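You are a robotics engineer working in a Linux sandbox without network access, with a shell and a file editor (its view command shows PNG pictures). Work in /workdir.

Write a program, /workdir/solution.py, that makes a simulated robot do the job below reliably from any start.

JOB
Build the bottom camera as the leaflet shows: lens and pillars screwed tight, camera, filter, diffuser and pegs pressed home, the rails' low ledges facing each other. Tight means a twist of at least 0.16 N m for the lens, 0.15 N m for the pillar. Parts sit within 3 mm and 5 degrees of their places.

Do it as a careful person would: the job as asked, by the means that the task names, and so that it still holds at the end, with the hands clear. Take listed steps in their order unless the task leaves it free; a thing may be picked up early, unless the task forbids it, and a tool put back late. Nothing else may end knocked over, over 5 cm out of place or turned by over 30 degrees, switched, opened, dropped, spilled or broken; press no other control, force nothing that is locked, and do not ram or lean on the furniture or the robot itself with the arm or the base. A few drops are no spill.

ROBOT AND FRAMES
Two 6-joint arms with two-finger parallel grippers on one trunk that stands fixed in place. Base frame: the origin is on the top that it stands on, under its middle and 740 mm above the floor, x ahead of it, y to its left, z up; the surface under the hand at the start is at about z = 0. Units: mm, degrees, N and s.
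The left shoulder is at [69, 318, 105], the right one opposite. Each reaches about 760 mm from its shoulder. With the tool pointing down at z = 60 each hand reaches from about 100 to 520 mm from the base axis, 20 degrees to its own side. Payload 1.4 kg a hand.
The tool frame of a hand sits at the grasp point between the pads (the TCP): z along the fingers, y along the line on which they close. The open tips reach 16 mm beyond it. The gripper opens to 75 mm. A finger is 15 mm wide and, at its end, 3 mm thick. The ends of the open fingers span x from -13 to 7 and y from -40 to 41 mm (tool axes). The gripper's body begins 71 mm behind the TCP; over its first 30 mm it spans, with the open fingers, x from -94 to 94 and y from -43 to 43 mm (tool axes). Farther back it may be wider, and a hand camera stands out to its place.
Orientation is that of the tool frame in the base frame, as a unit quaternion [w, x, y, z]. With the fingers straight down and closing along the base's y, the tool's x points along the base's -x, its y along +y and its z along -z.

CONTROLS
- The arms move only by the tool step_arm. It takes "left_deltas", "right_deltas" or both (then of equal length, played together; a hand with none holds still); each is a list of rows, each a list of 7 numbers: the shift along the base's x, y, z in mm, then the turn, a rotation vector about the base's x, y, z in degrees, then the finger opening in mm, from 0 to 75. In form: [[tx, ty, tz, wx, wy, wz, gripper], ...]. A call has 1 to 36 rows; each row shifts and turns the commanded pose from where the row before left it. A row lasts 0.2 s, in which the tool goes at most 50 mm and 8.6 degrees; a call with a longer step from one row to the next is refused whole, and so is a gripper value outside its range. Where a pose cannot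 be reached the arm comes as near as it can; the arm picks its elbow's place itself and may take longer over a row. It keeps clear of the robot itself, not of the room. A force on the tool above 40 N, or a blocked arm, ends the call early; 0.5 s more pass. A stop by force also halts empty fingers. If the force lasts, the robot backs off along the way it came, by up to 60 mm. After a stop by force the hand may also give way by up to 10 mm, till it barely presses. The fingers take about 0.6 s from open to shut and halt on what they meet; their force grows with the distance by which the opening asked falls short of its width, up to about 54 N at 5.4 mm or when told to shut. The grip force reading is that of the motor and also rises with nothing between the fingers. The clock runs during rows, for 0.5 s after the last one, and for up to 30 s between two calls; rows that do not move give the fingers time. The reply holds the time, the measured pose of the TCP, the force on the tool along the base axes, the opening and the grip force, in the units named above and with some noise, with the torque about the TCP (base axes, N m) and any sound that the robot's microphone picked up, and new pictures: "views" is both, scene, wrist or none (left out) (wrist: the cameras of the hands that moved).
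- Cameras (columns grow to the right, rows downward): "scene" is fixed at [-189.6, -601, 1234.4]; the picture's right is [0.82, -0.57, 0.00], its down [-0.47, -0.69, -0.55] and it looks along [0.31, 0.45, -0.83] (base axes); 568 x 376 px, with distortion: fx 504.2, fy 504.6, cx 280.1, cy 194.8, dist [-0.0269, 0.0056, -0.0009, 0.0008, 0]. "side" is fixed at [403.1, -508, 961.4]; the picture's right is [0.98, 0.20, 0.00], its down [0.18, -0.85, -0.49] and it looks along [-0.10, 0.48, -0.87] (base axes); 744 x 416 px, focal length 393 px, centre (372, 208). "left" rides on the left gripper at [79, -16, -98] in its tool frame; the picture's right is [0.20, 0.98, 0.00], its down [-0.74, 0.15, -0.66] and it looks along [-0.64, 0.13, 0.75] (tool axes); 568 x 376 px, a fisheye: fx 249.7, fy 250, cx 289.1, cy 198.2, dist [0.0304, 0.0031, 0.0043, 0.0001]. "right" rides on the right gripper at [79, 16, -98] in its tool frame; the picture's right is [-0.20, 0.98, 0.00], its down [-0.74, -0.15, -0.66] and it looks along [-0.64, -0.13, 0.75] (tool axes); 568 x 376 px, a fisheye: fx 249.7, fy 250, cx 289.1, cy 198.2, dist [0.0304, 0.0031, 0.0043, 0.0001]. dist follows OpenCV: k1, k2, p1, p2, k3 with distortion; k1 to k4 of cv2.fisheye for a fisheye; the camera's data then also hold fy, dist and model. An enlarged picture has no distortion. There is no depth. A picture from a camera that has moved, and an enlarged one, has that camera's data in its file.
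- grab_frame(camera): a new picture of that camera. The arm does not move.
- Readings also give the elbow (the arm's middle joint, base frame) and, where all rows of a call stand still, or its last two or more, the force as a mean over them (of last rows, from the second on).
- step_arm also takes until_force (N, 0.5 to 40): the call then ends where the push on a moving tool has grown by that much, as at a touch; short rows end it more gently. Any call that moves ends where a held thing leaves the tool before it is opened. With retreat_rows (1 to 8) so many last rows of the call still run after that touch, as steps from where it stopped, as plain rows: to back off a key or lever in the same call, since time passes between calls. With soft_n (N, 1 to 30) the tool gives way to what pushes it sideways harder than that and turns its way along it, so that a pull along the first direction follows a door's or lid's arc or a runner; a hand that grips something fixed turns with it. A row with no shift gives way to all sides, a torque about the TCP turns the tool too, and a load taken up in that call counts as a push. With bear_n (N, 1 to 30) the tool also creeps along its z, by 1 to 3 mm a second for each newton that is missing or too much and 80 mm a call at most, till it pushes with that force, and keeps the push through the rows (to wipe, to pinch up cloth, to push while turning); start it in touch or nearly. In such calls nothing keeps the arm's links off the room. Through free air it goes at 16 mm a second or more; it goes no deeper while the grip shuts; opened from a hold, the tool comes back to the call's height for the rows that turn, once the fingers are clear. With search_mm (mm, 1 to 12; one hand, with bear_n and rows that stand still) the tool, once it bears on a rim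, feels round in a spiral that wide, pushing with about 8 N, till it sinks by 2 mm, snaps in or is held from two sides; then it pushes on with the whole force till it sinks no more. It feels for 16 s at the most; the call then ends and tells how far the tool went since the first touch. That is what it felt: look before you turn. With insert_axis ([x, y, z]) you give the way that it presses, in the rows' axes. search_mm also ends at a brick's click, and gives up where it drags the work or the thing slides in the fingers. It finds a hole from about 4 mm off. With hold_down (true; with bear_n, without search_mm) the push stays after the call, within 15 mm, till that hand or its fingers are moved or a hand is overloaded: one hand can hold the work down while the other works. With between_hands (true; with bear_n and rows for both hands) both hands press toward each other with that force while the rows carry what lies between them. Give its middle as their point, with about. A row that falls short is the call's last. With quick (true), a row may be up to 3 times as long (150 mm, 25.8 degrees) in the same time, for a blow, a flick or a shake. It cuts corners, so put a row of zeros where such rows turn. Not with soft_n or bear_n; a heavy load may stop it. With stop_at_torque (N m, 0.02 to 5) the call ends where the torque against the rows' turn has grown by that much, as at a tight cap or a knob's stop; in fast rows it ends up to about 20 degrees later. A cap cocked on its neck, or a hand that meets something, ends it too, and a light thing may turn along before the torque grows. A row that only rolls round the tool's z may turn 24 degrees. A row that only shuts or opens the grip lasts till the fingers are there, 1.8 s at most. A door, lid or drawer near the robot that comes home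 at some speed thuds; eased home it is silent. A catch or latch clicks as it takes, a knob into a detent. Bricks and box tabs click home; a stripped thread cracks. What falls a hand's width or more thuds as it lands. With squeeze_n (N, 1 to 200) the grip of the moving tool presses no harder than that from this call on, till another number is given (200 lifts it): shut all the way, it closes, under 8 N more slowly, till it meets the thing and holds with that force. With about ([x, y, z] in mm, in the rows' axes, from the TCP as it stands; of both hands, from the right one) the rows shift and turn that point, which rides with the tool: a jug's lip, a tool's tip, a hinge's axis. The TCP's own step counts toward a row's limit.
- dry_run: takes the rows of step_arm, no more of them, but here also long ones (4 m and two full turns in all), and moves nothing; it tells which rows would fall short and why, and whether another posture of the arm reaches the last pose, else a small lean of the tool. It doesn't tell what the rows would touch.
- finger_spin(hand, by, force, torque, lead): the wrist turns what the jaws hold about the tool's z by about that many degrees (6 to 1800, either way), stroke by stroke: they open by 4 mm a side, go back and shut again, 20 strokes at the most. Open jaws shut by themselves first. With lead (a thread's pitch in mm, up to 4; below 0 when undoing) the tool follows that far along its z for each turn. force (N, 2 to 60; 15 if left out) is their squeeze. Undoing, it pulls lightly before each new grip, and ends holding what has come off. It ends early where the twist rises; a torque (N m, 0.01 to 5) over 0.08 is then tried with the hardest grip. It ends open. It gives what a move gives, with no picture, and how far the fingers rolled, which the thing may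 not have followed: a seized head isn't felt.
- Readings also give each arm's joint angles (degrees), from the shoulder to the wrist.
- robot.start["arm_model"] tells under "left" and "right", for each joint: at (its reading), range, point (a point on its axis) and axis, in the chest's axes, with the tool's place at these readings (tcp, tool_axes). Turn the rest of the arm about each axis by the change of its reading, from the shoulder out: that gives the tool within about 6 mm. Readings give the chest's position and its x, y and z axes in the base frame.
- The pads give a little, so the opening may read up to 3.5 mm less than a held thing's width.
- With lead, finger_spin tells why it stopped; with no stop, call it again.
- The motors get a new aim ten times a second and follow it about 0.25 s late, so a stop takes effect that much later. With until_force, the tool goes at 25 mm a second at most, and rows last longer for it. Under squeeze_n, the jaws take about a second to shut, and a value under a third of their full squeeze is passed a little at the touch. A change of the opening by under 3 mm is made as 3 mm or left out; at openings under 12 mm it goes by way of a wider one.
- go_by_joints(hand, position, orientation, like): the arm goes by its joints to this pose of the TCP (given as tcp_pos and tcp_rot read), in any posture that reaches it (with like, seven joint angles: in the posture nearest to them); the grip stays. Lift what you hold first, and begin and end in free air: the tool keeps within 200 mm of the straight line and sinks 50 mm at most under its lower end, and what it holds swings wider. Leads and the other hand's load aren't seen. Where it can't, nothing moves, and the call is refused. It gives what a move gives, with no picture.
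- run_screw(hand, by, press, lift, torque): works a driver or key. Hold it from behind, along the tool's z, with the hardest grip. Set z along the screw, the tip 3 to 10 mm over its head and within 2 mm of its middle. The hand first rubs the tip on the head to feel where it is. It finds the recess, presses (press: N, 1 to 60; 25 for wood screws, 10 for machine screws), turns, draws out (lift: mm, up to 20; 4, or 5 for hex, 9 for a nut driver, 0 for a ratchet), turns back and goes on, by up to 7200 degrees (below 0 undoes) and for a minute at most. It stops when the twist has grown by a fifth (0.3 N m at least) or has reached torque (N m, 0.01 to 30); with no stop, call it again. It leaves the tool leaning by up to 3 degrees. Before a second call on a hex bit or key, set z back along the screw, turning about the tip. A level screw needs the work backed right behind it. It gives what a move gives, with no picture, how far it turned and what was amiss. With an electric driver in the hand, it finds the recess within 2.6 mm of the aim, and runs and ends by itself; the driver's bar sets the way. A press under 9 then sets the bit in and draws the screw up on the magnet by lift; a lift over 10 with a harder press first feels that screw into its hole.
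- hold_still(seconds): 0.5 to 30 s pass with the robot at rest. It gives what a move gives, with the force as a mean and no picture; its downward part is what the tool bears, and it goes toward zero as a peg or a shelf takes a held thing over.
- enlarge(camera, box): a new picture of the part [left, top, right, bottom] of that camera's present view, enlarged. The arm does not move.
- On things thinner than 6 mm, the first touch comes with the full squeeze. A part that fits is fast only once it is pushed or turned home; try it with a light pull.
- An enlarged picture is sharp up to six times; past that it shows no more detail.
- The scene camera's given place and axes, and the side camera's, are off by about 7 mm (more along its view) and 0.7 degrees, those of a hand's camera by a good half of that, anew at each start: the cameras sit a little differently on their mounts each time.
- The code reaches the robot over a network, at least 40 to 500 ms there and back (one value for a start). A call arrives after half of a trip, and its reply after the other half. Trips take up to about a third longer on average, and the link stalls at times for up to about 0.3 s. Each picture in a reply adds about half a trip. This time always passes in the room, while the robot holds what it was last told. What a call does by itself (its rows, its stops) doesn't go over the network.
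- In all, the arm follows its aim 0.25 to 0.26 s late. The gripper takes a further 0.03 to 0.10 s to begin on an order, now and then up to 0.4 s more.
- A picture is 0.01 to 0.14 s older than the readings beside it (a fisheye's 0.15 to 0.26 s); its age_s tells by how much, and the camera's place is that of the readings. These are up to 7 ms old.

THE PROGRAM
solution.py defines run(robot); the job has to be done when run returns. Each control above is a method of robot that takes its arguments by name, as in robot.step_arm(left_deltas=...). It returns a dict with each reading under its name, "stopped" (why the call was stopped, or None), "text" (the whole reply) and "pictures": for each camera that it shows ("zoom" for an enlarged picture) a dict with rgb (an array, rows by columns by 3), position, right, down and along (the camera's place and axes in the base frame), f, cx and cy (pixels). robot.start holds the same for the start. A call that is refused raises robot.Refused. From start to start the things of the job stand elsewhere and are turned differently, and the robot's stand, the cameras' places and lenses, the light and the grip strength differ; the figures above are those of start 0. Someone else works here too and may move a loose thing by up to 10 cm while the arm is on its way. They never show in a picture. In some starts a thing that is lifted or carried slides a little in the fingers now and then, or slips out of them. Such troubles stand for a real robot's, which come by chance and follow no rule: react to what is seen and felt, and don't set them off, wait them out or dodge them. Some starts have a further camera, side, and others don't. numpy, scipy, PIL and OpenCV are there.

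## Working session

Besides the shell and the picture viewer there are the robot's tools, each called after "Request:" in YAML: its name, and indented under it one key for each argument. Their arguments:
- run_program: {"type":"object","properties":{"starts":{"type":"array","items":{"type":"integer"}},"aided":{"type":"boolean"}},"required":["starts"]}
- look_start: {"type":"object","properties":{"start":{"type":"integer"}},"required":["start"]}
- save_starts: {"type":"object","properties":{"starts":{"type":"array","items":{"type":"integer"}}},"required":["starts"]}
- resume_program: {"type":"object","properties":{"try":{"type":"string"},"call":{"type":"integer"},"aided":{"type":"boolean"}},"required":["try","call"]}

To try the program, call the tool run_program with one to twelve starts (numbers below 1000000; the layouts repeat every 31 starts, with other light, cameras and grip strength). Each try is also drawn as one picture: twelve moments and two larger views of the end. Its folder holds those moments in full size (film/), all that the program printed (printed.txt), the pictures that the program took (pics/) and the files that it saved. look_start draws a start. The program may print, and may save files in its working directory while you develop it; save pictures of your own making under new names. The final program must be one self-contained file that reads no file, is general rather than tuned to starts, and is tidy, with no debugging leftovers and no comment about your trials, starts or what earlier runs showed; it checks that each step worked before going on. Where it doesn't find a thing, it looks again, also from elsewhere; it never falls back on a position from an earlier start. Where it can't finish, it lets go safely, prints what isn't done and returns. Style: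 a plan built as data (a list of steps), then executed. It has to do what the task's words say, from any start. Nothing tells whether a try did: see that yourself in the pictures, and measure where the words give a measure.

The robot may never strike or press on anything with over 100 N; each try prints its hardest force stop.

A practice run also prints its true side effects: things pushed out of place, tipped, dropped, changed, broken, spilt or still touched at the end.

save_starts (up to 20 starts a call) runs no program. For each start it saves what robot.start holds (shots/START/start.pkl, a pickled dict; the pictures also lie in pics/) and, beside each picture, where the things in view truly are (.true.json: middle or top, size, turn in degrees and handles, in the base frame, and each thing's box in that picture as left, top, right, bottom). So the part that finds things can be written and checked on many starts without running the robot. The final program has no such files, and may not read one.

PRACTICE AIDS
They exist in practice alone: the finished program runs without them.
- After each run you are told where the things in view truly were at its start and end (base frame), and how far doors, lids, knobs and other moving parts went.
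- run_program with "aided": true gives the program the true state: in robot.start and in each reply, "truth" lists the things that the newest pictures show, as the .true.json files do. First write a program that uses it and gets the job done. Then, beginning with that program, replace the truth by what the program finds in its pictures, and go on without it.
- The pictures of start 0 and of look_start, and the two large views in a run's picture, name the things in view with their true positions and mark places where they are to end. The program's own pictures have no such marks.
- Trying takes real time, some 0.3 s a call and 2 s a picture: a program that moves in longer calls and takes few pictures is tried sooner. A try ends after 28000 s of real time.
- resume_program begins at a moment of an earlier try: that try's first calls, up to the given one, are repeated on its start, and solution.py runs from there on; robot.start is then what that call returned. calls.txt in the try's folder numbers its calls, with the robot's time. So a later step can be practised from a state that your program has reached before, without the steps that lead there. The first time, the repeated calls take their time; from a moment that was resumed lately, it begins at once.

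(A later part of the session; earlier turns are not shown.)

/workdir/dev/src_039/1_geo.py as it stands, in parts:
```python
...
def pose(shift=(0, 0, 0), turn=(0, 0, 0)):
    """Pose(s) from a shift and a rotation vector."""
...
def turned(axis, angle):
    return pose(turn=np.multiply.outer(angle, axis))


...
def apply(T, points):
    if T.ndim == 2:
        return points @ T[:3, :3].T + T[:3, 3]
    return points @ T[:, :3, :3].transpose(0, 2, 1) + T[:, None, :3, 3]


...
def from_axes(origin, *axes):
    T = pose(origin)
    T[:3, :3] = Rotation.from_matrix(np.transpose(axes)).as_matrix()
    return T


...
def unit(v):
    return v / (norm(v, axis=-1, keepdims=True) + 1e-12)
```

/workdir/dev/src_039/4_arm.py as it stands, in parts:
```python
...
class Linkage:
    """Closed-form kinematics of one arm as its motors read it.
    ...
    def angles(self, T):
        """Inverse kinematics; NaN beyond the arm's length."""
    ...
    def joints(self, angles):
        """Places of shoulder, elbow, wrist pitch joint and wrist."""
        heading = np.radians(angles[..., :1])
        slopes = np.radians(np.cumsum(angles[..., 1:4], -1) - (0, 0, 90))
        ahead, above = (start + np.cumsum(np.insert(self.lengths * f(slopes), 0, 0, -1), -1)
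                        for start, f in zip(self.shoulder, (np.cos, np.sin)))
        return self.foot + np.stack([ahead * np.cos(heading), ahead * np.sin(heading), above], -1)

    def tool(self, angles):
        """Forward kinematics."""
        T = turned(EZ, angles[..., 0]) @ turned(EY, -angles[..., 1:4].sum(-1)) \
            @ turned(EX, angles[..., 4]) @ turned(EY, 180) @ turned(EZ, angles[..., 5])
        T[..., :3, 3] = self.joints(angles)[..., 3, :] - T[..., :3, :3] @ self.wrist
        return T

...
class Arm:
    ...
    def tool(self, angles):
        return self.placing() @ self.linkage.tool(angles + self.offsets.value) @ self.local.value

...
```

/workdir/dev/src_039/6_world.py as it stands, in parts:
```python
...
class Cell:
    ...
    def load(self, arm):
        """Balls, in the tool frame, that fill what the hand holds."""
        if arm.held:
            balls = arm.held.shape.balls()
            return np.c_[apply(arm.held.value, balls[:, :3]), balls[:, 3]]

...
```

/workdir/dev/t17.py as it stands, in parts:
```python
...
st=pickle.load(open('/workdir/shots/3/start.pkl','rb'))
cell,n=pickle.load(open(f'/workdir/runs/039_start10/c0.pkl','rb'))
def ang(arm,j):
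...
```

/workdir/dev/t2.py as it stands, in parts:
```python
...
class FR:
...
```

```bash
cd /workdir; cat dev/L.sh; grep -h -o "\['[^]]*out of reach[^]]*\]" runs/039_*/texts.txt | sed 's/[0-9.]\+/N/g' | sort | uniq -c | sort -rn | head -20; grep -h "out of reach" runs/039_*/texts.txt | cut -c1-600 | head -30
```

```text
#!/bin/bash
# usage: L.sh [run dir glob] ; prints the log without successful observations
d=$(ls -d /workdir/runs/${1:-*} | tail -1)
grep -vE "obs [a-z ]* OK" $d/log.txt | cut -c1-${2:-200}; cat $d/printed.txt | tail -12
      4 ['right hand out of reach, approached as far as the arm can: row N (row N: the arm would meet the other arm; short by N mm and N degrees)']
140 step_arm {'right_deltas': (11, [12.6, 5.1, -25.1, -0.1, 0.1, 0.1])} ["right hand out of reach, approached as far as the arm can: row 6 (row 6: the arm would meet the robot's body; short by 5.0 mm and 1.0 degrees)"] ('r', [79.9, 49.5, 0.0, 54.5, 52.2, 128.8, 55.5], [-1.6, -8.9, -1.3], [0.04, 0.06, 0.03], 46.6)
142 step_arm {'right_deltas': (2, [-4.0, -6.9, -7.7, -1.5, 1.9, 0.8])} ["right hand out of reach, approached as far as the arm can: row 2 (row 2: the arm would meet the robot's body; short by 5.0 mm and 1.0 degrees)"] ('r', [79.8, 49.5, 0.0, 54.4, 52.9, 128.8, 55.7], [-0.9, -7.9, -1.4], [0.0, -0.01, 0.02], 46.6)
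144 step_arm {'right_deltas': (2, [-4.0, -6.7, -7.6, -1.4, 1.9, 0.7])} ["right hand out of reach, approached as far as the arm can: row 1 (row 1: the arm would meet the robot's body; short by 5.0 mm and 1.0 degrees)"] ('r', [79.8, 49.6, 0.0, 54.4, 52.9, 128.8, 55.8], [-1.6, -8.4, -1.2], [0.02, -0.02, 0.02], 46.6)
146 step_arm {'right_deltas': (2, [-4.0, -6.7, -7.6, -1.4, 1.9, 0.7])} ["right hand out of reach, approached as far as the arm can: row 1 (row 1: the arm would meet the robot's body; short by 5.0 mm and 1.0 degrees)"] ('r', [79.8, 49.6, 0.0, 54.4, 52.9, 128.8, 55.8], [-1.4, -7.8, -1.4], [0.01, -0.03, 0.05], 46.6)
170 step_arm {'right_deltas': (11, [12.3, 8.3, -24.1, 0.0, 0.1, -0.2])} ["right hand out of reach, approached as far as the arm can: row 4 (row 4: the arm would meet the robot's body; short by 4.0 mm and 1.0 degrees)"] ('r', [78.8, 34.5, 0.0, 84.7, 22.0, 124.1, 56.2], [-0.9, -6.4, -0.7], [0.01, 0.03, 0.08], 46.6)
193 step_arm {'right_deltas': (11, [11.7, 9.0, -22.9, 0.1, -0.0, 0.0])} ["right hand out of reach, approached as far as the arm can: row 5 (row 5: the arm would meet the robot's body; short by 5.0 mm and 1.0 degrees)"] ('r', [78.7, 34.3, 0.0, 85.1, 21.4, 124.3, 56.0], [0.2, -6.1, -0.8], [0.04, 0.05, 0.09], 46.6)
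392 step_arm {'right_deltas': (3, [0.0, 0.0, 0.0, -0.0, -0.0, -0.0]), 'squeeze_n': 200} ["right hand out of reach, approached as far as the arm can: row 1 (row 1: the arm can't take that pose from this posture; short by 0.0 mm and 3.0 degrees)"] ('r', [58.8, -19.9, 0.0, 157.1, -20.7, 102.9, 7.1], [0.9, 0.3, 0.3], [0.01, -0.04, 0.01], 38.9)
1106 step_arm {'right_deltas': (3, [0.0, 0.0, 0.0, -0.0, -0.0, 0.0]), 'squeeze_n': 200} ["right hand out of reach, approached as far as the arm can: row 1 (row 1: the arm can't take that pose from this posture; short by 0.0 mm and 4.0 degrees)"] ('r', [21.7, -18.5, 0.0, 110.5, 73.5, 94.3, -71.7], [0.0, 0.0, 0.0], [0.01, -0.02, 0.0], 27.1)
342 step_arm {'left_deltas': (3, [0.0, 0.0, 0.0, -0.0, -0.0, -0.0]), 'squeeze_n': 200} ["left hand out of reach, approached as far as the arm can: row 1 (row 1: the arm can't take that pose from this posture; short by 0.0 mm and 4.0 degrees)"] ('l', [-34.5, -22.6, 0.0, 158.3, -21.8, 89.7, 0.2], [0.0, -0.7, -0.5], [0.0, -0.03, -0.02], 39.0)
146 step_arm {'left_deltas': (3, [0.0, 0.0, 0.0, 0.0, -0.0, -0.0]), 'squeeze_n': 200} ["left hand out of reach, approached as far as the arm can: row 1 (row 1: the arm can't take that pose from this posture; short by 0.0 mm and 4.0 degrees)"] ('l', [71.2, 47.7, 0.0, 55.8, 44.4, 93.9, 6.3], [0.3, -1.5, -0.7], [0.0, 0.0, -0.04], 56.6)
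441 step_arm {'right_deltas': (8, [-22.1, -9.8, -15.7, -2.5, 5.5, 0.1])} ["right hand out of reach, approached as far as the arm can: row 6 (row 6: the arm would meet the robot's body; short by 4.0 mm and 1.0 degrees)"] ('r', [22.9, -19.0, 0.0, 139.0, 40.8, 89.4, -2.3], [2.1, 1.4, 9.6], [-0.12, 0.37, -0.03], 43.7)
332 step_arm {'left_deltas': (3, [0.0, 0.0, 0.0, -0.0, 0.0, -0.0]), 'squeeze_n': 200} ["left hand out of reach, approached as far as the arm can: row 1 (row 1: the arm can't take that pose from this posture; short by 0.0 mm and 3.0 degrees)"] ('l', [62.0, -12.5, 0.0, 122.3, 67.6, 90.8, -108.3], [-0.6, -1.0, 0.2], [0.01, 0.01, 0.01], 47.1)
610 step_arm {'left_deltas': (3, [0.0, 0.0, 0.0, 0.0, 0.0, -0.0]), 'squeeze_n': 200} ["left hand out of reach, approached as far as the arm can: row 1 (row 1: the arm can't take that pose from this posture; short by 0.0 mm and 4.0 degrees)"] ('l', [77.0, -5.6, 0.0, 147.2, -26.0, 104.4, 8.9], [0.2, -0.2, 0.5], [-0.01, 0.04, 0.04], 39.1)
1206 step_arm {'left_deltas': (3, [0.0, 0.0, 0.0, -0.0, -0.0, -0.0]), 'squeeze_n': 200} ["left hand out of reach, approached as far as the arm can: row 1 (row 1: the arm can't take that pose from this posture; short by 0.0 mm and 4.0 degrees)"] ('l', [17.8, -27.0, 0.0, 154.8, -4.3, 93.0, 3.4], [0.1, -0.7, -0.9], [-0.01, -0.04, -0.01], 38.8)
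1350 step_arm {'left_deltas': (3, [0.0, 0.0, 0.0, 0.0, -0.0, 0.0]), 'squeeze_n': 200} ["left hand out of reach, approached as far as the arm can: row 1 (row 1: the arm can't take that pose from this posture; short by 0.0 mm and 3.0 degrees)"] ('l', [-44.6, -23.9, 0.0, 153.0, -4.8, 86.1, -2.9], [-0.2, 0.1, -0.1], [-0.01, 0.05, -0.04], 38.8)
1479 step_arm {'right_deltas': (31, [4.6, 674.3, -34.2, 3.4, 11.4, 100.9])} ['right hand out of reach, approached as far as the arm can: row 27 (row 27: the arm would meet the other arm; short by 36.0 mm and 4.0 degrees)'] ('r', [57.5, 28.0, 0.0, 60.5, 72.1, 98.6, 25.8], [-3.5, -6.3, -6.9], [0.06, 0.01, 0.08], 49.0)
1484 step_arm {'right_deltas': (11, [-87.2, 64.4, -26.6, 0.4, -0.3, 10.6])} ['right hand out of reach, approached as far as the arm can: row 1 (row 1: the arm would meet the other arm; short by 25.0 mm and 6.0 degrees)'] ('r', [57.6, 30.4, 0.0, 54.2, 76.9, 100.2, 26.2], [0.0, -1.8, -3.1], [-0.01, -0.07, 0.0], 49.0)
1487 step_arm {'right_deltas': (4, [0.3, 2.5, 18.8, 0.3, -0.9, -0.3])} ['right hand out of reach, approached as far as the arm can: row 1 (row 1: the arm would meet the other arm; short by 12.0 mm and 1.0 degrees)'] ('r', [57.6, 30.4, 0.0, 54.2, 76.9, 100.2, 26.2], [-0.9, -0.9, -3.1], [0.06, -0.03, 0.0], 49.0)
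1153 step_arm {'right_deltas': (18, [35.4, 347.7, -30.4, 18.6, 21.4, 103.3])} ['right hand out of reach, approached as far as the arm can: row 16 (row 16: the arm would meet the other arm; short by 13.0 mm and 3.0 degrees)'] ('r', [21.4, -14.0, 0.0, 113.5, 75.7, 93.0, -15.7], [3.7, -12.1, -9.1], [0.2, 0.5, -0.51], 49.3)
```

```bash
cd /workdir; for d in runs/039_*; do echo $d $(grep -c TROUBLE $d/log.txt) $(grep FINISHED $d/log.txt); grep TROUBLE $d/log.txt | cut -c1-170; done; grep -h "TEXT" runs/039_*/log.txt | sed 's/^\[[^]]*\]//; s/-\?[0-9.]\+/N/g' | sort | uniq -c | sort -rn | head -30
```

```text
runs/039_start0 3 [1625 3645] FINISHED cpu 883
[116 442] TROUBLE the camera is not where it was
[1327 3110] TROUBLE the rail doesn't go into its seat
[1512 3445] TROUBLE the rail doesn't go into its seat
runs/039_start10 7 [1111 3035] FINISHED cpu 655
[140 543] TROUBLE the arm was stopped: out of reach
[142 546] TROUBLE the arm was stopped: out of reach
[144 548] TROUBLE the arm was stopped: out of reach
[146 550] TROUBLE the arm was stopped: out of reach
[170 614] TROUBLE the arm was stopped: out of reach
[193 676] TROUBLE the arm was stopped: out of reach
[866 2506] TROUBLE the diffuser is not where it was
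runs/039_start12 0 [1250 3248] FINISHED cpu 725
runs/039_start13 8 [441 1040] FINISHED cpu 344
[148 534] TROUBLE the arm was stopped: stopped in row 2 (left hand): the force on the tool passed its limit at 40 N (the readings are from after the stop); the commanded 
[192 617] TROUBLE the camera doesn't snap home
[234 687] TROUBLE the camera doesn't snap home
[278 758] TROUBLE the camera doesn't snap home
[324 834] TROUBLE the camera doesn't snap home
[370 915] TROUBLE the camera doesn't snap home
[420 1002] TROUBLE the camera doesn't snap home
[441 1040] TROUBLE the arm was stopped: out of reach
runs/039_start14 8 [649 1707] FINISHED cpu 480
[222 741] TROUBLE the hand doesn't get to where it is sent
[375 1138] TROUBLE the filter doesn't snap home
[421 1232] TROUBLE the filter doesn't snap home
[463 1319] TROUBLE the filter doesn't snap home
[509 1417] TROUBLE the filter doesn't snap home
[551 1503] TROUBLE the filter doesn't snap home
[597 1595] TROUBLE the filter doesn't snap home
[649 1707] TROUBLE the filter doesn't snap home
runs/039_start15 3 [1264 3024] FINISHED cpu 757
[552 1486] TROUBLE the pillar is not where it was
[644 1704] TROUBLE the place is out of reach
[842 2220] TROUBLE the arm was stopped: stopped in row 6 (right hand): the held thing left the tool; the commanded pose is now the measured one
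runs/039_start33 0 [472 1262] FINISHED cpu 407
runs/039_start34 8 [1487 3389] FINISHED cpu 919
[729 1733] TROUBLE the pillar doesn't go into its seat
[923 2113] TROUBLE the arm was stopped: stopped in row 4 (left hand): the held thing left the tool; the commanded pose is now the measured one
[1064 2437] TROUBLE the arm was stopped: stopped in row 15 (left hand): the held thing left the tool; the commanded pose is now the measured one
[1099 2525] TROUBLE the pillar is not where it was
[1474 3369] TROUBLE the base was not where it had been
[1479 3381] TROUBLE the arm was stopped: out of reach
[1484 3387] TROUBLE the arm was stopped: out of reach
[1487 3389] TROUBLE the arm was stopped: out of reach
runs/039_start37 5 [1293 3142] FINISHED cpu 733
[162 550] TROUBLE the hand doesn't get to where it is sent
[348 990] TROUBLE the pillar has slid in the fingers
[356 1011] TROUBLE the pillar has slid in the fingers
[374 1049] TROUBLE the pillar is not where it was
[482 1295] TROUBLE the hand doesn't get to where it is sent
runs/039_start4 8 [1119 2694] FINISHED cpu 791
[533 1443] TROUBLE the arm was stopped: stopped in row 9 (left hand): the held thing left the tool; the commanded pose is now the measured one
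[996 2397] TROUBLE the arm was stopped: stopped in row 7 (right hand): the held thing left the tool; the commanded pose is now the measured one
[1068 2533] TROUBLE the peg is not where it was
[1087 2578] TROUBLE no way to bring the peg to its place
[1095 2608] TROUBLE no way to bring the peg to its place
[1103 2639] TROUBLE no way to bring the peg to its place
[1111 2664] TROUBLE no way to bring the peg to its place
[1119 2694] TROUBLE no way to bring the peg to its place
runs/039_start40 8 [1153 2750] FINISHED cpu 650
[194 641] TROUBLE the arm was stopped: stopped in row 6 (right hand): the held thing left the tool; the commanded pose is now the measured one
[1148 2739] TROUBLE the base was not where it had been
[1153 2750] TROUBLE the arm was stopped: out of reach
[1153 2750] TROUBLE it found no way there; nothing moved
[1153 2750] TROUBLE it found no way there; nothing moved
[1153 2750] TROUBLE it found no way there; nothing moved
[1153 2750] TROUBLE it found no way there; nothing moved
[1153 2750] TROUBLE it found no way there; nothing moved
runs/039_start8 8 [741 2151] FINISHED cpu 687
[293 948] TROUBLE the pillar is not where it was
[328 1023] TROUBLE no free path
[696 1988] TROUBLE no way to bring the pillar to its place
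[709 2032] TROUBLE no way to bring the pillar to its place
[717 2060] TROUBLE no way to bring the pillar to its place
[725 2092] TROUBLE no way to bring the pillar to its place
[733 2121] TROUBLE no way to bring the pillar to its place
[741 2151] TROUBLE no way to bring the pillar to its place
     70     TEXT step_arm heard: snap
     18     TEXT step_arm heard: pop
      7     TEXT step_arm right hand out of reach, approached as far as the arm can: row N (row N: the arm would meet the robot's body; short by N mm and N degrees)
      6     TEXT step_arm left hand out of reach, approached as far as the arm can: row N (row N: the arm can't take that pose from this posture; short by N mm and N degrees)
      4     TEXT step_arm right hand out of reach, approached as far as the arm can: row N (row N: the arm would meet the other arm; short by N mm and N degrees)
      3     TEXT step_arm the left forearm leant on something, up to N N
      2     TEXT step_arm stopped in row N (right hand): the held thing left the tool; the commanded pose is now the measured one
      2     TEXT step_arm stopped in row N (left hand): the held thing left the tool; the commanded pose is now the measured one
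      2     TEXT step_arm right hand out of reach, approached as far as the arm can: row N (row N: the arm can't take that pose from this posture; short by N mm and N degrees)
      1     TEXT step_arm the left forearm leant on something, up to N N | heard: pop
      1     TEXT step_arm stopped in row N (right hand): the force on the tool passed its limit at N N (the readings are from after the stop); the commanded pose is now the measured one
      1     TEXT step_arm stopped in row N (left hand): the force on the tool passed its limit at N N (the readings are from after the stop); the commanded pose is now the measured one
      1     TEXT step_arm heard: thud | stopped in row N (right hand): the held thing left the tool; the commanded pose is now the measured one
      1     TEXT step_arm heard: thud | stopped in row N (left hand): the held thing left the tool; the commanded pose is now the measured one
      1     TEXT step_arm heard: thud
```

```bash
cd /workdir/dev; ls; cat t2.py; cat t19.py; cat t20.py; cat lay.py
```

```text
L.sh
__pycache__
build.py
cal2.py
cal3.py
cal4.py
cal5.py
cal6.py
calan.py
cases.pkl
dbg.py
e1.py
e2.py
ed.py
ex.py
exp25.py
exp28.py
fing.py
fing2.py
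geo.py
kin.py
main.py
mv.py
p1.txt
plot.py
ref.pkl
shp.py
snaps.py
src
src_031
src_035
src_036
src_039
sub.py
sv.py
sv2.py
sv3.py
t1.py
t10.py
t11.py
t12.py
t13.py
t14.py
t15.py
t16.py
t17.py
t18.py
t19.py
t2.py
t20.py
t3.py
t4.py
t5.py
t6.py
t7.py
t8.py
t9.py
vis.py
from sv import *
import time
class FR:
    Refused=KeyError
    def p(s,*a): pass
def world(s):
    d=pickle.load(open(f'/workdir/shots/{s}/start.pkl','rb')); R=FR(); R.start=d; cell=Cell(R); T=alltruth(s); B=cell.bench; B.find_top(Scan(cell))
    for t in T:
        K=KINDS[t['name']]; P=truepose(t)
        cell.add(K,P,resting(1,1))
    B.leaflet=B.pose@pose((-200,0,0)); cell.wary=False; B.bare=B.is_on(B.GRID)
    return cell
if __name__=='__main__':
  for s in map(int,sys.argv[1:]):
    cell=world(s); done=[]; out=[]; t0=time.process_time()
    for step in PLAN:
        sup=part(cell,step.on.name); c=[p for p in cell.parts if p.kind is step.kind and p not in done]
        if not c: continue
        p=min(c,key=lambda part: min(hold_costs(arm, part.kind, part.kind.grasps, part.pose, cell.obstacles(arm, [part], alone=True)).min() for arm in cell.arms))
        done.append(p)
        try: legs=route(cell,p,sup.pose@step.place,step.leeway); o='%d:%.0f'%(len(legs),route.cost)
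        except Trouble: 
            ob={a:cell.obstacles(a,[p],alone=True) for a in cell.arms}
            o='FAIL(%s%s)'%tuple('+-'[not any(np.isfinite(hold_costs(a,p.kind,p.kind.grasps,T,ob[a],k)[[bool(m) or g.mounts for g in p.kind.grasps]]).any() for a in cell.arms for k in K)] for T,m,K in ((p.pose,1,p.kind.skews),(sup.pose@step.place,0,step.leeway)))
        p.reset(step.place,resting(1,1),sup)
        if step.thread: o+='a%d/%d'%max([(w,7.5*len(a)-7.5,180-lean(g.tool)) for h in cell.arms for g in p.kind.grasps if lean(g.tool)>115 for w,a in arcs(cell,h,p,g)],default=(0,0,0))[1:]
        out.append(step.kind.name[:3]+o)
    print(s,round(time.process_time()-t0),*out,flush=True)
from t2 import *
R=FR(); cell=load(R,'039_start8/c6.pkl'); mounted=[cell.parts[i] for i in cell.mounted]
p=[q for q in cell.parts if q.kind is PILLAR and q not in mounted][0]; base=part(cell,'base'); step=PLAN[6]
print(twist(p.pose),p.middle,'leaflet',twist(cell.bench.leaflet),'base',twist(base.pose))
for q in cell.parts: print(q.kind.name,q.middle.round(),end='; ')
ob={a:cell.obstacles(a,[p],alone=True) for a in cell.arms}
for T,K in ((p.pose,p.kind.skews),(base.pose@step.place,step.leeway)):
    for a in cell.arms: print(a.side,np.min([hold_costs(a,p.kind,p.kind.grasps,T,ob[a],k).min(1) for k in K],0).round(1))
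a=cell.arms[0]; print(twist(a.mount.value),a.offsets.value)
rows=[]
for k in p.kind.skews:
  for gi,g in enumerate(p.kind.grasps):
    tools=p.pose@p.kind.turns@k@g.tool
    A=a.solve(np.array([tools,clear_of(tools,.35),clear_of(tools),raised(tools,LIFT)])); s=a.linkage.slack(A[[0,3]]).min(0)
    for t in np.flatnonzero(s>-8):
        near,far=a.gaps(np.nan_to_num(A[:3,t]),ob[a],opening_for(g,k))
        if near.min()>-6 and far.min()>-6: rows.append((gi,round(180-lean(g.tool)),round(lean(k)),t,s[t].round(1),near.round(1),far.round(1),A[0,t].round(),tools[t,:3,2].round(2)))
for r in rows: print(*r)
from t2 import *
import ast
st=pickle.load(open('/workdir/shots/3/start.pkl','rb'))
def ang(arm,j):
    m=st['arm_model'][arm.side]; T=from_axes(np.add(m['tcp'],st['chest position']),*m['tool_axes'])
    for i in range(6,-1,-1):
        if any(m['axis'][i]):
            p=np.add(m['point'][i],st['chest position']); T=pose(p)@turned(unit(np.array(m['axis'][i])),j[i]-m['at'][i])@pose(-p)@T
    return arm.linkage.angles(T)
R=FR(); cell=load(R,'039_start33/c3.pkl'); f=part(cell,'filter'); print(f.middle, cell.arms[0].linkage.lengths)
for l in open('/workdir/runs/039_start33/texts.txt'):
    n=int(l.split()[0])
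    if 358<=n<=372 and "('" in l[-140:]:
        t=ast.literal_eval(l[l.rindex("('"):]); a=cell.arms[t[0]=='r']; q=ang(a,t[1]); c,r=a.limbs(q[None]); J=apply(a.placing(),a.linkage.joints(q+a.offsets.value))
        top=apply(f.pose,np.array([0,0,12.])); u=unit(J[2]-J[1]); d=top-J[1]; side=unit(np.cross(EZ,u)); up=np.cross(u,side)
        print(n,q.round(),'gap',cell.obstacles(a,alone=True).gaps(c,r).round(),'filter top: along',round(d@u),'side',round(d@side),'up',round(d@up),t[2],J[1:].round().tolist())cat: lay.py: No such file or directory
```

```bash
cd /workdir/dev; cat > t21.py <<'E'
from t2 import *
import ast
st=pickle.load(open('/workdir/shots/10/start.pkl','rb'))
def ang(arm,j):
    m=st['arm_model'][arm.side]; T=from_axes(np.add(m['tcp'],st['chest position']),*m['tool_axes'])
    for i in range(6,-1,-1):
        if any(m['axis'][i]):
            p=np.add(m['point'][i],st['chest position']); T=pose(p)@turned(unit(np.array(m['axis'][i])),j[i]-m['at'][i])@pose(-p)@T
    return arm.linkage.angles(T)
R=FR(); cell=load(R,'039_start10/c0.pkl'); print([a.linkage.foot for a in cell.arms])
for l in open('/workdir/runs/039_start10/texts.txt'):
    n=int(l.split()[0])
    if 128<=n<=200 and "('" in l[-140:]:
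        t=ast.literal_eval(l[l.rindex("('"):]); a=cell.arms[t[0]=='r']; q=ang(a,t[1]); L=a.linkage; T=L.tool(q); J=L.joints(q)
        o=cell.arms[t[0]!='r'].linkage; hand=apply(T,L.HAND)
        print(n,t[0],q.round(),'meet' in l,'tcp',T[:3,3].round(),'z',T[:3,2].round(2),'x',T[:3,0].round(2),J[1:].round().tolist(),'other foot',(norm((np.abs(hand - o.foot) - (31, 100, 51)).clip(0), axis=-1) - 23).min().round(), 'axis',norm(hand[:,:2],axis=1).min().round())
E
python t21.py; ls ../runs/039_start10/film | head -20; grep -n "" ../runs/039_start10/log.txt | sed -n '/\[12[0-9] /,/\[200 /p' | grep -v "obs" | cut -c1-220 | head -60
```

```text
[array([ 59.9, 300. ,   0. ]), array([  59.9, -300. ,    0. ])]
128 r [  7.  80. -99.  20.  -1.   4.] False tcp [ 324. -266.   46.] z [ 0.03 -0.01 -1.  ] x [-1.   -0.05 -0.03] [[123.0, -292.0, 365.0], [361.0, -263.0, 287.0], [363.0, -263.0, 213.0]] other foot 458.0 axis 346.0
129 r [  7.  80. -99.  20.  -1.   4.] False tcp [ 324. -266.   46.] z [ 0.03 -0.01 -1.  ] x [-1.   -0.05 -0.03] [[123.0, -292.0, 365.0], [361.0, -263.0, 287.0], [363.0, -263.0, 213.0]] other foot 458.0 axis 346.0
130 r [  7.  80. -99.  20.  -1.   4.] False tcp [ 324. -266.   46.] z [ 0.03 -0.01 -1.  ] x [-1.   -0.05 -0.03] [[123.0, -292.0, 365.0], [361.0, -263.0, 287.0], [363.0, -263.0, 213.0]] other foot 458.0 axis 346.0
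131 r [  7.  82. -90.   9.  -1.   4.] False tcp [ 324. -267.   90.] z [ 0.02 -0.01 -1.  ] x [-1.   -0.05 -0.02] [[115.0, -293.0, 366.0], [363.0, -263.0, 331.0], [364.0, -263.0, 257.0]] other foot 466.0 axis 347.0
133 r [  7.  82. -90.   9.  -1.   4.] False tcp [ 324. -267.   91.] z [ 0.02 -0.01 -1.  ] x [-1.   -0.05 -0.02] [[114.0, -293.0, 367.0], [363.0, -264.0, 332.0], [364.0, -264.0, 258.0]] other foot 466.0 axis 347.0
134 r [ 81.  46. -46.  26. -35.  54.] False tcp [207. 214.  73.] z [ 0.63  0.25 -0.74] x [-0.7  -0.22 -0.67] [[91.0, -99.0, 294.0], [129.0, 151.0, 292.0], [134.0, 182.0, 225.0]] other foot 35.0 axis 163.0
136 r [ 80.  43. -46.  27. -35.  54.] False tcp [220. 216.  56.] z [ 0.63  0.23 -0.74] x [-0.71 -0.22 -0.67] [[97.0, -92.0, 287.0], [141.0, 156.0, 275.0], [147.0, 187.0, 208.0]] other foot 17.0 axis 174.0
138 r [ 80.  45. -47.  28. -36.  54.] False tcp [221. 215.  62.] z [ 0.64  0.24 -0.73] x [-0.7  -0.2  -0.68] [[96.0, -96.0, 291.0], [140.0, 152.0, 281.0], [146.0, 183.0, 214.0]] other foot 23.0 axis 172.0
140 r [ 80.  40. -41.  24. -39.  55.] True tcp [230. 220.  58.] z [ 0.67  0.2  -0.71] x [-0.69 -0.19 -0.7 ] [[99.0, -83.0, 276.0], [143.0, 166.0, 275.0], [148.0, 195.0, 208.0]] other foot 12.0 axis 184.0
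141 l [ 60. 110. -99.  30.   0.  -0.] False tcp [209. 561. 187.] z [ 0.32  0.56 -0.76] x [-0.38 -0.66 -0.65] [[25.0, 240.0, 353.0], [149.0, 455.0, 399.0], [173.0, 496.0, 343.0]] other foot 635.0 axis 453.0
142 r [ 80.  40. -41.  23. -39.  56.] True tcp [230. 217.  58.] z [ 0.67  0.19 -0.72] x [-0.69 -0.2  -0.7 ] [[99.0, -83.0, 276.0], [144.0, 166.0, 276.0], [149.0, 194.0, 208.0]] other foot 13.0 axis 183.0
143 l [ 60. 110. -99.  30.   0.  -0.] False tcp [209. 561. 187.] z [ 0.32  0.56 -0.76] x [-0.38 -0.66 -0.65] [[25.0, 240.0, 353.0], [149.0, 455.0, 399.0], [173.0, 496.0, 343.0]] other foot 635.0 axis 453.0
144 r [ 80.  40. -41.  23. -39.  56.] True tcp [230. 217.  57.] z [ 0.67  0.19 -0.72] x [-0.69 -0.19 -0.7 ] [[99.0, -82.0, 276.0], [144.0, 166.0, 275.0], [149.0, 194.0, 207.0]] other foot 12.0 axis 184.0
145 l [ 60. 110. -99.  30.   0.  -0.] False tcp [209. 561. 187.] z [ 0.31  0.57 -0.76] x [-0.37 -0.66 -0.65] [[25.0, 240.0, 353.0], [149.0, 455.0, 399.0], [173.0, 496.0, 343.0]] other foot 635.0 axis 453.0
146 r [ 80.  40. -41.  23. -39.  56.] True tcp [230. 217.  57.] z [ 0.67  0.19 -0.72] x [-0.69 -0.19 -0.7 ] [[99.0, -82.0, 276.0], [144.0, 166.0, 275.0], [149.0, 194.0, 207.0]] other foot 12.0 axis 184.0
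147 l [ 60. 110. -99.  30.   0.  -0.] False tcp [209. 561. 187.] z [ 0.31  0.57 -0.76] x [-0.37 -0.66 -0.65] [[25.0, 240.0, 353.0], [149.0, 455.0, 399.0], [173.0, 496.0, 343.0]] other foot 635.0 axis 453.0
148 r [ 80.  40. -41.  23. -38.  56.] False tcp [228. 216.  55.] z [ 0.66  0.19 -0.73] x [-0.7  -0.2  -0.68] [[99.0, -83.0, 276.0], [144.0, 166.0, 275.0], [150.0, 194.0, 207.0]] other foot 13.0 axis 182.0
149 r [ 80.  40. -41.  23. -38.  56.] False tcp [227. 216.  55.] z [ 0.65  0.19 -0.73] x [-0.7  -0.2  -0.68] [[99.0, -83.0, 276.0], [144.0, 166.0, 275.0], [150.0, 194.0, 207.0]] other foot 13.0 axis 182.0
150 r [ 80.  40. -41.  23. -38.  56.] False tcp [227. 216.  54.] z [ 0.65  0.19 -0.73] x [-0.7  -0.21 -0.68] [[99.0, -83.0, 276.0], [144.0, 166.0, 275.0], [150.0, 194.0, 206.0]] other foot 13.0 axis 181.0
151 r [ 81.  40. -35.  14. -38.  58.] False tcp [211. 208.  77.] z [ 0.65  0.16 -0.74] x [-0.71 -0.22 -0.67] [[93.0, -82.0, 276.0], [131.0, 167.0, 300.0], [135.0, 191.0, 230.0]] other foot 38.0 axis 169.0
152 r [ 81.  40. -35.  14. -38.  58.] False tcp [212. 208.  76.] z [ 0.65  0.16 -0.75] x [-0.71 -0.22 -0.67] [[94.0, -82.0, 276.0], [132.0, 167.0, 299.0], [136.0, 191.0, 229.0]] other foot 37.0 axis 170.0
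153 r [ -60.  110. -100.   29.   -0.    1.] False tcp [ 208. -557.  186.] z [ 0.32 -0.56 -0.77] x [-0.38  0.67 -0.64] [[24.0, -238.0, 352.0], [148.0, -453.0, 399.0], [172.0, -494.0, 342.0]] other foot 631.0 axis 450.0
154 r [ -60.  110. -100.   29.    0.    0.] False tcp [ 209. -556.  186.] z [ 0.32 -0.55 -0.77] x [-0.38  0.66 -0.64] [[24.0, -238.0, 352.0], [148.0, -452.0, 398.0], [172.0, -494.0, 341.0]] other foot 631.0 axis 449.0
155 l [  25.  118. -109.   -5.  -25.  -14.] False tcp [200. 275. 157.] z [ 0.24 -0.36 -0.9 ] x [-0.8  -0.6   0.03] [[-35.0, 257.0, 338.0], [191.0, 360.0, 379.0], [196.0, 362.0, 306.0]] other foot 459.0 axis 282.0
158 l [-15.  96. -95.  -6.   3. -94.] False tcp [268. 208. 128.] z [-0.08  0.08 -0.99] x [-0.19 -0.98 -0.07] [[53.0, 302.0, 368.0], [297.0, 236.0, 370.0], [290.0, 238.0, 296.0]] other foot 382.0 axis 273.0
161 l [  60.  110. -100.   30.   -0.   -0.] False tcp [207. 557. 184.] z [ 0.32  0.56 -0.77] x [-0.38 -0.67 -0.64] [[24.0, 237.0, 352.0], [147.0, 453.0, 396.0], [171.0, 494.0, 340.0]] other foot 631.0 axis 450.0
162 r [ -60.  110. -100.   30.    0.    0.] False tcp [ 208. -556.  184.] z [ 0.32 -0.55 -0.77] x [-0.38  0.67 -0.64] [[24.0, -237.0, 352.0], [147.0, -453.0, 397.0], [171.0, -494.0, 340.0]] other foot 630.0 axis 449.0
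163 r [ 23.  83. -76.  55. -14.  32.] False tcp [ 523. -123.  251.] z [ 0.88  0.11 -0.46] x [-0.47  0.35 -0.81] [[107.0, -280.0, 367.0], [337.0, -182.0, 399.0], [397.0, -156.0, 363.0]] other foot 432.0 axis 379.0
164 r [ 79.  60. -74.  54. -32.  56.] False tcp [213. 209.  78.] z [ 0.62  0.44 -0.65] x [-0.72 -0.01 -0.69] [[88.0, -152.0, 334.0], [133.0, 89.0, 273.0], [142.0, 136.0, 217.0]] other foot 38.0 axis 152.0
166 r [ 79.  57. -74.  55. -32.  56.] False tcp [221. 208.  53.] z [ 0.63  0.41 -0.67] x [-0.72 -0.02 -0.69] [[92.0, -140.0, 327.0], [140.0, 97.0, 253.0], [149.0, 141.0, 194.0]] other foot 16.0 axis 158.0
168 r [ 79.  58. -74.  56. -32.  56.] False tcp [222. 210.  63.] z [ 0.63  0.42 -0.65] x [-0.72 -0.01 -0.7 ] [[92.0, -144.0, 329.0], [140.0, 94.0, 259.0], [149.0, 140.0, 202.0]] other foot 23.0 axis 159.0
170 r [ 79.  56. -71.  54. -34.  56.] True tcp [226. 217.  59.] z [ 0.65  0.4  -0.65] x [-0.7  -0.01 -0.71] [[93.0, -134.0, 322.0], [140.0, 105.0, 255.0], [149.0, 150.0, 198.0]] other foot 12.0 axis 168.0
171 l [  60.  111. -101.   30.   -0.   -0.] False tcp [206. 557. 182.] z [ 0.32  0.55 -0.77] x [-0.38 -0.67 -0.64] [[24.0, 237.0, 352.0], [147.0, 453.0, 395.0], [170.0, 494.0, 338.0]] other foot 630.0 axis 449.0
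172 r [ 79.  56. -72.  54. -34.  56.] False tcp [227. 211.  54.] z [ 0.65  0.38 -0.66] x [-0.71 -0.02 -0.71] [[93.0, -134.0, 323.0], [141.0, 104.0, 253.0], [150.0, 148.0, 194.0]] other foot 12.0 axis 164.0
173 r [ 79.  56. -72.  53. -34.  56.] False tcp [227. 210.  53.] z [ 0.65  0.38 -0.66] x [-0.71 -0.02 -0.71] [[93.0, -134.0, 323.0], [141.0, 104.0, 253.0], [150.0, 147.0, 194.0]] other foot 12.0 axis 164.0
174 r [ 79.  56. -72.  53. -34.  56.] False tcp [226. 209.  53.] z [ 0.65  0.38 -0.66] x [-0.71 -0.02 -0.71] [[93.0, -134.0, 323.0], [141.0, 103.0, 253.0], [150.0, 147.0, 194.0]] other foot 11.0 axis 163.0
175 r [ 81.  58. -70.  46. -36.  58.] False tcp [209. 200.  77.] z [ 0.65  0.36 -0.67] x [-0.71 -0.04 -0.71] [[86.0, -143.0, 329.0], [125.0, 101.0, 280.0], [132.0, 142.0, 219.0]] other foot 37.0 axis 148.0
176 r [ 81.  58. -70.  46. -36.  58.] False tcp [209. 200.  76.] z [ 0.65  0.36 -0.67] x [-0.71 -0.04 -0.71] [[86.0, -143.0, 329.0], [125.0, 101.0, 280.0], [132.0, 142.0, 219.0]] other foot 36.0 axis 147.0
177 r [ -45.  116. -109.   35.  -45.  -18.] False tcp [ 140. -563.  210.] z [-0.17 -0.83 -0.52] x [-0.75  0.46 -0.48] [[-9.0, -230.0, 341.0], [167.0, -409.0, 373.0], [202.0, -444.0, 318.0]] other foot 613.0 axis 425.0
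178 r [ -60.  110. -100.   30.   -1.    0.] False tcp [ 210. -558.  181.] z [ 0.31 -0.55 -0.77] x [-0.39  0.67 -0.63] [[25.0, -241.0, 354.0], [151.0, -456.0, 395.0], [175.0, -496.0, 337.0]] other foot 632.0 axis 452.0
179 l [  23.  105. -103.   -7.  -27.   14.] False tcp [216. 292. 147.] z [ 0.11 -0.45 -0.88] x [-0.98 -0.18 -0.03] [[14.0, 281.0, 360.0], [247.0, 378.0, 370.0], [241.0, 376.0, 296.0]] other foot 466.0 axis 339.0
182 l [-16.  98. -94.  -5.   2. -68.] False tcp [258. 206. 143.] z [ 0.    0.04 -1.  ] x [-0.62 -0.78 -0.04] [[45.0, 305.0, 367.0], [286.0, 233.0, 385.0], [285.0, 233.0, 311.0]] other foot 385.0 axis 244.0
185 l [  60.  110. -100.   29.    0.   -0.] False tcp [208. 556. 186.] z [ 0.31  0.55 -0.77] x [-0.38 -0.67 -0.64] [[24.0, 238.0, 353.0], [149.0, 452.0, 399.0], [172.0, 493.0, 342.0]] other foot 630.0 axis 449.0
186 r [ -60.  109. -100.   30.   -0.    0.] False tcp [ 210. -559.  183.] z [ 0.32 -0.55 -0.77] x [-0.39  0.67 -0.64] [[26.0, -241.0, 354.0], [151.0, -456.0, 396.0], [174.0, -497.0, 339.0]] other foot 633.0 axis 453.0
187 r [ 80.  60. -75.  54. -32.  56.] False tcp [211. 206.  70.] z [ 0.62  0.43 -0.66] x [-0.72 -0.03 -0.69] [[87.0, -150.0, 333.0], [131.0, 90.0, 268.0], [140.0, 136.0, 210.0]] other foot 33.0 axis 148.0
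189 r [ 79.  57. -75.  56. -32.  56.] False tcp [221. 208.  53.] z [ 0.62  0.41 -0.67] x [-0.72 -0.03 -0.69] [[92.0, -141.0, 327.0], [140.0, 96.0, 252.0], [149.0, 141.0, 194.0]] other foot 17.0 axis 157.0
191 r [ 78.  58. -74.  56. -32.  56.] False tcp [223. 209.  61.] z [ 0.63  0.42 -0.66] x [-0.72 -0.01 -0.7 ] [[92.0, -144.0, 329.0], [141.0, 93.0, 258.0], [150.0, 139.0, 201.0]] other foot 22.0 axis 158.0
193 r [ 79.  56. -71.  55. -34.  56.] True tcp [228. 216.  60.] z [ 0.65  0.4  -0.64] x [-0.7  -0.   -0.72] [[93.0, -135.0, 323.0], [141.0, 104.0, 255.0], [150.0, 150.0, 198.0]] other foot 12.0 axis 168.0
194 l [  60.  110. -100.   29.    0.   -0.] False tcp [207. 555. 184.] z [ 0.31  0.55 -0.77] x [-0.39 -0.67 -0.64] [[24.0, 238.0, 352.0], [148.0, 452.0, 398.0], [172.0, 493.0, 341.0]] other foot 630.0 axis 448.0
195 r [ 79.  56. -71.  53. -34.  56.] False tcp [227. 212.  56.] z [ 0.65  0.39 -0.66] x [-0.7  -0.02 -0.71] [[93.0, -135.0, 323.0], [141.0, 104.0, 255.0], [150.0, 148.0, 197.0]] other foot 13.0 axis 165.0
196 r [ 79.  56. -71.  53. -34.  56.] False tcp [227. 211.  56.] z [ 0.65  0.39 -0.66] x [-0.7  -0.02 -0.71] [[93.0, -135.0, 323.0], [141.0, 104.0, 255.0], [150.0, 148.0, 196.0]] other foot 13.0 axis 165.0
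197 r [ 79.  56. -71.  53. -34.  56.] False tcp [227. 211.  56.] z [ 0.65  0.39 -0.66] x [-0.7  -0.02 -0.71] [[93.0, -135.0, 323.0], [141.0, 104.0, 255.0], [150.0, 148.0, 196.0]] other foot 13.0 axis 165.0
198 r [ 81.  58. -69.  45. -36.  59.] False tcp [208. 203.  80.] z [ 0.65  0.36 -0.67] x [-0.71 -0.03 -0.71] [[85.0, -143.0, 329.0], [124.0, 102.0, 283.0], [131.0, 144.0, 222.0]] other foot 38.0 axis 149.0
199 r [ 81.  58. -69.  46. -36.  58.] False tcp [209. 203.  79.] z [ 0.65  0.36 -0.67] x [-0.7  -0.03 -0.71] [[85.0, -143.0, 329.0], [125.0, 102.0, 282.0], [132.0, 144.0, 221.0]] other foot 37.0 axis 150.0
200 r [ -56.  109. -100.   32.   -1.    1.] False tcp [ 229. -556.  187.] z [ 0.35 -0.56 -0.75] x [-0.41  0.63 -0.66] [[22.0, -244.0, 354.0], [161.0, -450.0, 396.0], [189.0, -491.0, 340.0]] other foot 633.0 axis 455.0
00_0s.png
01_54s.png
02_118s.png
03_276s.png
04_449s.png
05_705s.png
06_1093s.png
07_1349s.png
08_1672s.png
09_2076s.png
10_2552s.png
11_3035s.png
515:[122 496]    REL down [ 0.99  0.52  1.09  0.25 -0.2  -0.18] camera [323, -265, 38] yaw -177 tilt 1 z [15, 61]
516:[123 500]    PUSH 10 [ 0.3 -0.1 11.6] [ 319.41 -271.86   45.04] []
517:[124 502]    PUSH 16 [-3.3  0.1 13.1] [ 319.52 -272.26   44.75] []
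518:[125 503]    PUSH 22 [-1.   0.  13.8] [ 319.74 -272.16   44.74] []
519:[126 505]    PUSH 27 [-0.3  0.3 17.9] [ 319.85 -272.66   44.02] []
520:[127 507]    TEXT step_arm heard: snap
521:[127 507]    PUSH 31 [ 1.7 -0.8 22.5] [ 320.17 -272.86   43.02] ['snap']
524:[132 514]    REL END [  0.44  -1.     0.67   0.03  -0.57 -90.15] camera [323, -266, 37] yaw -177 tilt 0 z [14, 59]
525:[132 514] CHECKPOINT c1
526:[132 514] STEP 1 lens cpu 251 MB 113
527:[132 514] ROUTE lens [('right', 24, array([  79., -103.,    0.,    0.,    0.,  -13.])), ('right', 0, array([ 319., -272.,   56.,    0.,   -0.,    3.]))] 10.8
530:[135 532]       miss [-12.43  -0.93  10.94  -0.26   0.31   1.1 ] sag [0. 0. 0. 0. 0. 0.]
533:[137 536]       miss [-0.57  1.07 -7.3  -0.99  0.29  0.59] sag [ 0.15  1.04 -0.85  0.51 -0.15  0.11]
536:[139 540]       miss [-0.46 -0.12 -0.81  0.03 -0.1   0.03] sag [ 0.15  0.88 -0.37  0.08 -0.1   0.21]
537:[139 540]       miss [-12.84  -4.15  25.25   0.03  -0.1    0.03] sag [ 0.15  0.88 -0.37  0.08 -0.1   0.21]
538:[140 543]    TEXT step_arm right hand out of reach, approached as far as the arm can: row 6 (row 6: the arm would meet the robot's body; short by 5.0 mm and 1.0 degrees)
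539:[140 543] TROUBLE the arm was stopped: out of reach
540:[142 546]    TEXT step_arm right hand out of reach, approached as far as the arm can: row 2 (row 2: the arm would meet the robot's body; short by 5.0 mm and 1.0 degrees)
541:[142 546] TROUBLE the arm was stopped: out of reach
542:[144 548]    TEXT step_arm right hand out of reach, approached as far as the arm can: row 1 (row 1: the arm would meet the robot's body; short by 5.0 mm and 1.0 degrees)
543:[144 548] TROUBLE the arm was stopped: out of reach
544:[146 550]    TEXT step_arm right hand out of reach, approached as far as the arm can: row 1 (row 1: the arm would meet the robot's body; short by 5.0 mm and 1.0 degrees)
545:[146 550] TROUBLE the arm was stopped: out of reach
548:[160 578] ROUTE lens [('right', 23, array([ 332., -111.,    0.,    0.,    0.,  101.])), ('right', 0, array([ 319., -273.,   56.,    0.,   -0.,    3.]))] 12.7
551:[165 603]       miss [-7.69 -0.24 17.3   0.87  0.04  1.03] sag [0. 0. 0. 0. 0. 0.]
554:[167 607]       miss [-0.23 -1.34 -8.91 -1.21  0.24 -0.29] sag [ 0.08  0.76 -0.15  0.31  0.1  -0.09]
557:[169 611]       miss [-0.09  0.85  0.75 -0.19 -0.18  0.4 ] sag [ 0.06  0.83 -0.29  0.36  0.16 -0.02]
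558:[169 611]       miss [-12.29  -6.84  25.43  -0.19  -0.18   0.4 ] sag [ 0.06  0.83 -0.29  0.36  0.16 -0.02]
559:[170 614]    TEXT step_arm right hand out of reach, approached as far as the arm can: row 4 (row 4: the arm would meet the robot's body; short by 4.0 mm and 1.0 degrees)
560:[170 614] TROUBLE the arm was stopped: out of reach
563:[184 645] ROUTE lens [('right', 23, array([ 75., -99.,   0.,   0.,   0.,  97.])), ('right', 0, array([ 319., -273.,   56.,    0.,   -0.,    3.]))] 14.0
566:[188 664]       miss [-10.09  -3.94   8.53  -0.45   0.14   0.76] sag [0. 0. 0. 0. 0. 0.]
569:[190 669]       miss [-0.87 -1.77 -8.67 -1.22  0.19 -0.05] sag [ 0.01  0.55  0.25 -0.    0.11  0.08]
572:[192 673]       miss [ 0.56 -0.6  -1.44 -0.36 -0.05 -0.01] sag [0.04 0.68 0.16 0.18 0.23 0.  ]
573:[192 673]       miss [-11.59  -8.34  23.25  -0.36  -0.05  -0.01] sag [0.04 0.68 0.16 0.18 0.23 0.  ]
574:[193 676]    TEXT step_arm right hand out of reach, approached as far as the arm can: row 5 (row 5: the arm would meet the robot's body; short by 5.0 mm and 1.0 degrees)
575:[193 676] TROUBLE the arm was stopped: out of reach
578:[207 705] ROUTE lens [('right', 8, array([216., -72.,   0.,   0.,   0., -61.])), ('right', 0, array([ 319., -273.,   56.,    0.,   -0.,    3.]))] 14.6
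581:[212 736]       miss [-10.09  -5.33  11.81  -0.54   0.18   0.48] sag [0. 0. 0. 0. 0. 0.]
583:[214 741]       miss [-0.96 -0.9  -9.88 -1.35  0.16  0.56] sag [0.05 0.72 0.09 0.17 0.08 0.09]
586:[216 744]       miss [ 0.63 -0.41 -0.86 -0.2   0.18 -0.11] sag [0.06 0.76 0.1  0.22 0.24 0.  ]
587:[216 744]       miss [-11.79  -8.58  23.31  -0.2    0.18  -0.11] sag [0.06 0.76 0.1  0.22 0.24 0.  ]
589:[218 749]       miss [-1.41  0.34  0.44 -0.01  0.03  0.45] sag [-0.    0.66  0.33  0.01  0.2   0.05]
592:[223 762]       miss [ 0.31 -2.27 18.33 -0.4  -0.2   0.03] sag [0. 0. 0. 0. 0. 0.]
594:[225 765]       miss [-0.7  -2.88 -0.95 -0.14 -0.08  0.07] sag [ 0.19 -0.23  0.33  0.04  0.34  0.16]
596:[227 769]       miss [-0.08  0.26  0.25  0.15 -0.01 -0.04] sag [ 0.16 -0.29  0.3   0.07  0.31  0.11]
599:[234 784]       miss [ 1.97 -2.15 13.13 -0.23  0.63  0.12] sag [0. 0. 0. 0. 0. 0.]
601:[236 788]       miss [0.19 0.65 1.   0.34 0.15 0.19] sag [ 0.15  0.01 -0.22  0.1  -0.08  0.22]
602:[236 788]       miss [ 0.21  0.66 32.    0.34  0.15  0.19] sag [ 0.15  0.01 -0.22  0.1  -0.08  0.22]
604:[238 792]       miss [-0.05 -0.96 -0.95 -0.23 -0.03 -0.18] sag [ 0.12  0.   -0.04 -0.05  0.09  0.07]
611:[244 805]       miss [-2.41 -0.91  9.94 -0.24  0.24 -0.16] sag [0. 0. 0. 0. 0. 0.]
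615:[246 810]       miss [-0.15 -2.03 -1.27 -0.17  0.05  0.13] sag [-0.    0.2  -0.02 -0.14  0.09  0.04]
619:[248 814]       miss [ 0.22 -0.17 -0.16  0.34 -0.11  0.2 ] sag [ 0.02  0.25 -0.06 -0.15 -0.02  0.13]
620:[248 814]    REL hover [0.2  0.06 9.84 0.28 0.22 0.2 ] lens [324, -266, 89] yaw -88 tilt 1 z [65, 113]
624:[251 819]    REL down [ 0.46 -0.17  2.66 -0.05 -0.69 -0.08] lens [323, -266, 83] yaw -88 tilt 0 z [59, 107]
625:[253 824]    ARC right 0 32
629:[255 831]       miss [-2.14 -0.33 -0.   -0.31  0.22  0.12] sag [ 0.02  0.25 -0.06 -0.15 -0.02  0.13]
633:[257 836]       miss [-0.73 -0.64 -0.18 -0.07 -0.27  0.05] sag [ 0.17  0.16  0.02 -0.26 -0.09  0.27]
634:[257 836]     1440 lens [323, -266, 83] yaw -88 tilt 0 z [59, 107] camera [323, -266, 37] yaw -177 tilt 0 z [14, 59]
635:[259 848]    STROKE 31 0.1 [2.5 1.1 3.7] ['snap']
```

```bash
cd /workdir/dev; python - <<'E'
from t2 import *
st=pickle.load(open('/workdir/shots/3/start.pkl','rb'))
m=st['arm_model']['left']
for i in range(7): print(m['at'][i],m['range'][i],m['point'][i],m['axis'][i])
print(m['tcp'],m['tool_axes'])
L=Linkage(m,st['chest position']); print(L.lengths,L.wrist,L.shoulder)
E
python t20.py | cut -c1-250; ls ../runs/039_start33/ ../runs/039_start33/film; grep -n leant ../runs/039_start33/log.txt; cat ../runs/039_start33/printed.txt | tail
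```

```text
-56.15 [-148.0, 173.0] [60.0, 300.0, -40.9] [0.0, 0.0, -1.0]
23.71 [-88.0, 118.0] [71.2, 316.6, 0.0] [-0.8305, 0.557, 0.0]
0.0 [0.0, 0.0] [71.2, 316.6, 0.0] [0.0, 0.0, 0.0]
79.43 [2.0, 175.0] [130.3, 404.8, 241.8] [-0.8305, 0.557, 0.0]
77.02 [-88.0, 88.0] [270.8, 614.2, 244.5] [-0.8305, 0.557, 0.0]
90.58 [2.0, 178.0] [292.6, 646.9, 170.4] [0.557, 0.8305, -0.0028]
-55.15 [-118.0, 118.0] [270.3, 614.2, 135.2] [0.01, -0.0033, 0.9999]
[225.0, 613.9, 4.6] [[-0.9998, -0.0175, 0.0099], [-0.0174, 0.9998, 0.0035], [-0.01, 0.0033, -0.9999]]
[264.08 252.18  73.99] [ -43.96   -0.   -166.36] [ 20.02 104.9 ]
[322.6  243.88 102.42] [263.99 252.31  74.06]
358 [  46.   83. -110.   53.   24.  -35.] gap [30.] filter top: along 206 side -235 up -183 [-0.5, 1.1, 2.1] [[87.0, 341.0, 366.0], [245.0, 499.0, 249.0], [270.0, 522.0, 183.0]]
360 [  46.   83. -110.   53.   25.  -35.] gap [30.] filter top: along 206 side -235 up -183 [-1.3, -0.2, 1.7] [[87.0, 341.0, 366.0], [245.0, 499.0, 249.0], [270.0, 522.0, 183.0]]
361 [  46.   85. -107.   47.   25.  -36.] gap [30.] filter top: along 197 side -234 up -200 [-1.1, 1.0, -3.1] [[81.0, 334.0, 367.0], [247.0, 499.0, 273.0], [271.0, 522.0, 207.0]]
363 [ -20.   98. -131.   25.  -53.  -68.] gap [30.] filter top: along 381 side 44 up -61 [-0.5, -1.1, 0.5] [[38.0, 302.0, 366.0], [237.0, 228.0, 230.0], [230.0, 232.0, 156.0]]
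364 [ -17.   96. -132.   24.  -53.  -74.] gap [30.] filter top: along 379 side 30 up -42 [-1.7, -3.7, 2.1] [[47.0, 299.0, 367.0], [240.0, 238.0, 218.0], [228.0, 243.0, 145.0]]
366 [ -18.   93. -135.   31.  -54.  -76.] gap [30.] filter top: along 373 side 31 up -13 [-0.6, 0.5, 0.2] [[57.0, 296.0, 368.0], [236.0, 239.0, 199.0], [225.0, 243.0, 126.0]]
368 [ -16.   91. -135.   28.  -54.  -74.] gap [27.] filter top: along 367 side 24 up -11 [3.0, 2.7, -1.7] [[67.0, 293.0, 369.0], [243.0, 242.0, 195.0], [227.0, 247.0, 123.0]]
370 [ -17.   91. -135.   29.  -54.  -74.] gap [28.] filter top: along 367 side 25 up -9 [3.1, 1.4, -2.2] [[67.0, 293.0, 369.0], [242.0, 241.0, 194.0], [227.0, 246.0, 122.0]]
372 [ -17.   89. -135.   30.  -55.  -73.] gap [27.] filter top: along 361 side 25 up -1 [0.0, 2.9, 7.2] [[75.0, 290.0, 369.0], [244.0, 241.0, 187.0], [227.0, 246.0, 115.0]]
../runs/039_start33/:
c0.pkl
c1.pkl
c2.pkl
c3.pkl
calls.txt
film
film.png
log.txt
ov
pics
printed.txt
solution.py
texts.txt

../runs/039_start33/film:
00_0s.png
01_26s.png
02_78s.png
03_132s.png
04_205s.png
05_274s.png
06_404s.png
07_502s.png
08_630s.png
09_783s.png
10_1083s.png
11_1262s.png
806:[364 998]    TEXT step_arm the left forearm leant on something, up to 9 N
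809:[366 1002]    TEXT step_arm the left forearm leant on something, up to 18 N | heard: pop
812:[368 1006]    TEXT step_arm the left forearm leant on something, up to 9 N
815:[370 1010]    TEXT step_arm the left forearm leant on something, up to 8 N
CRASH
```

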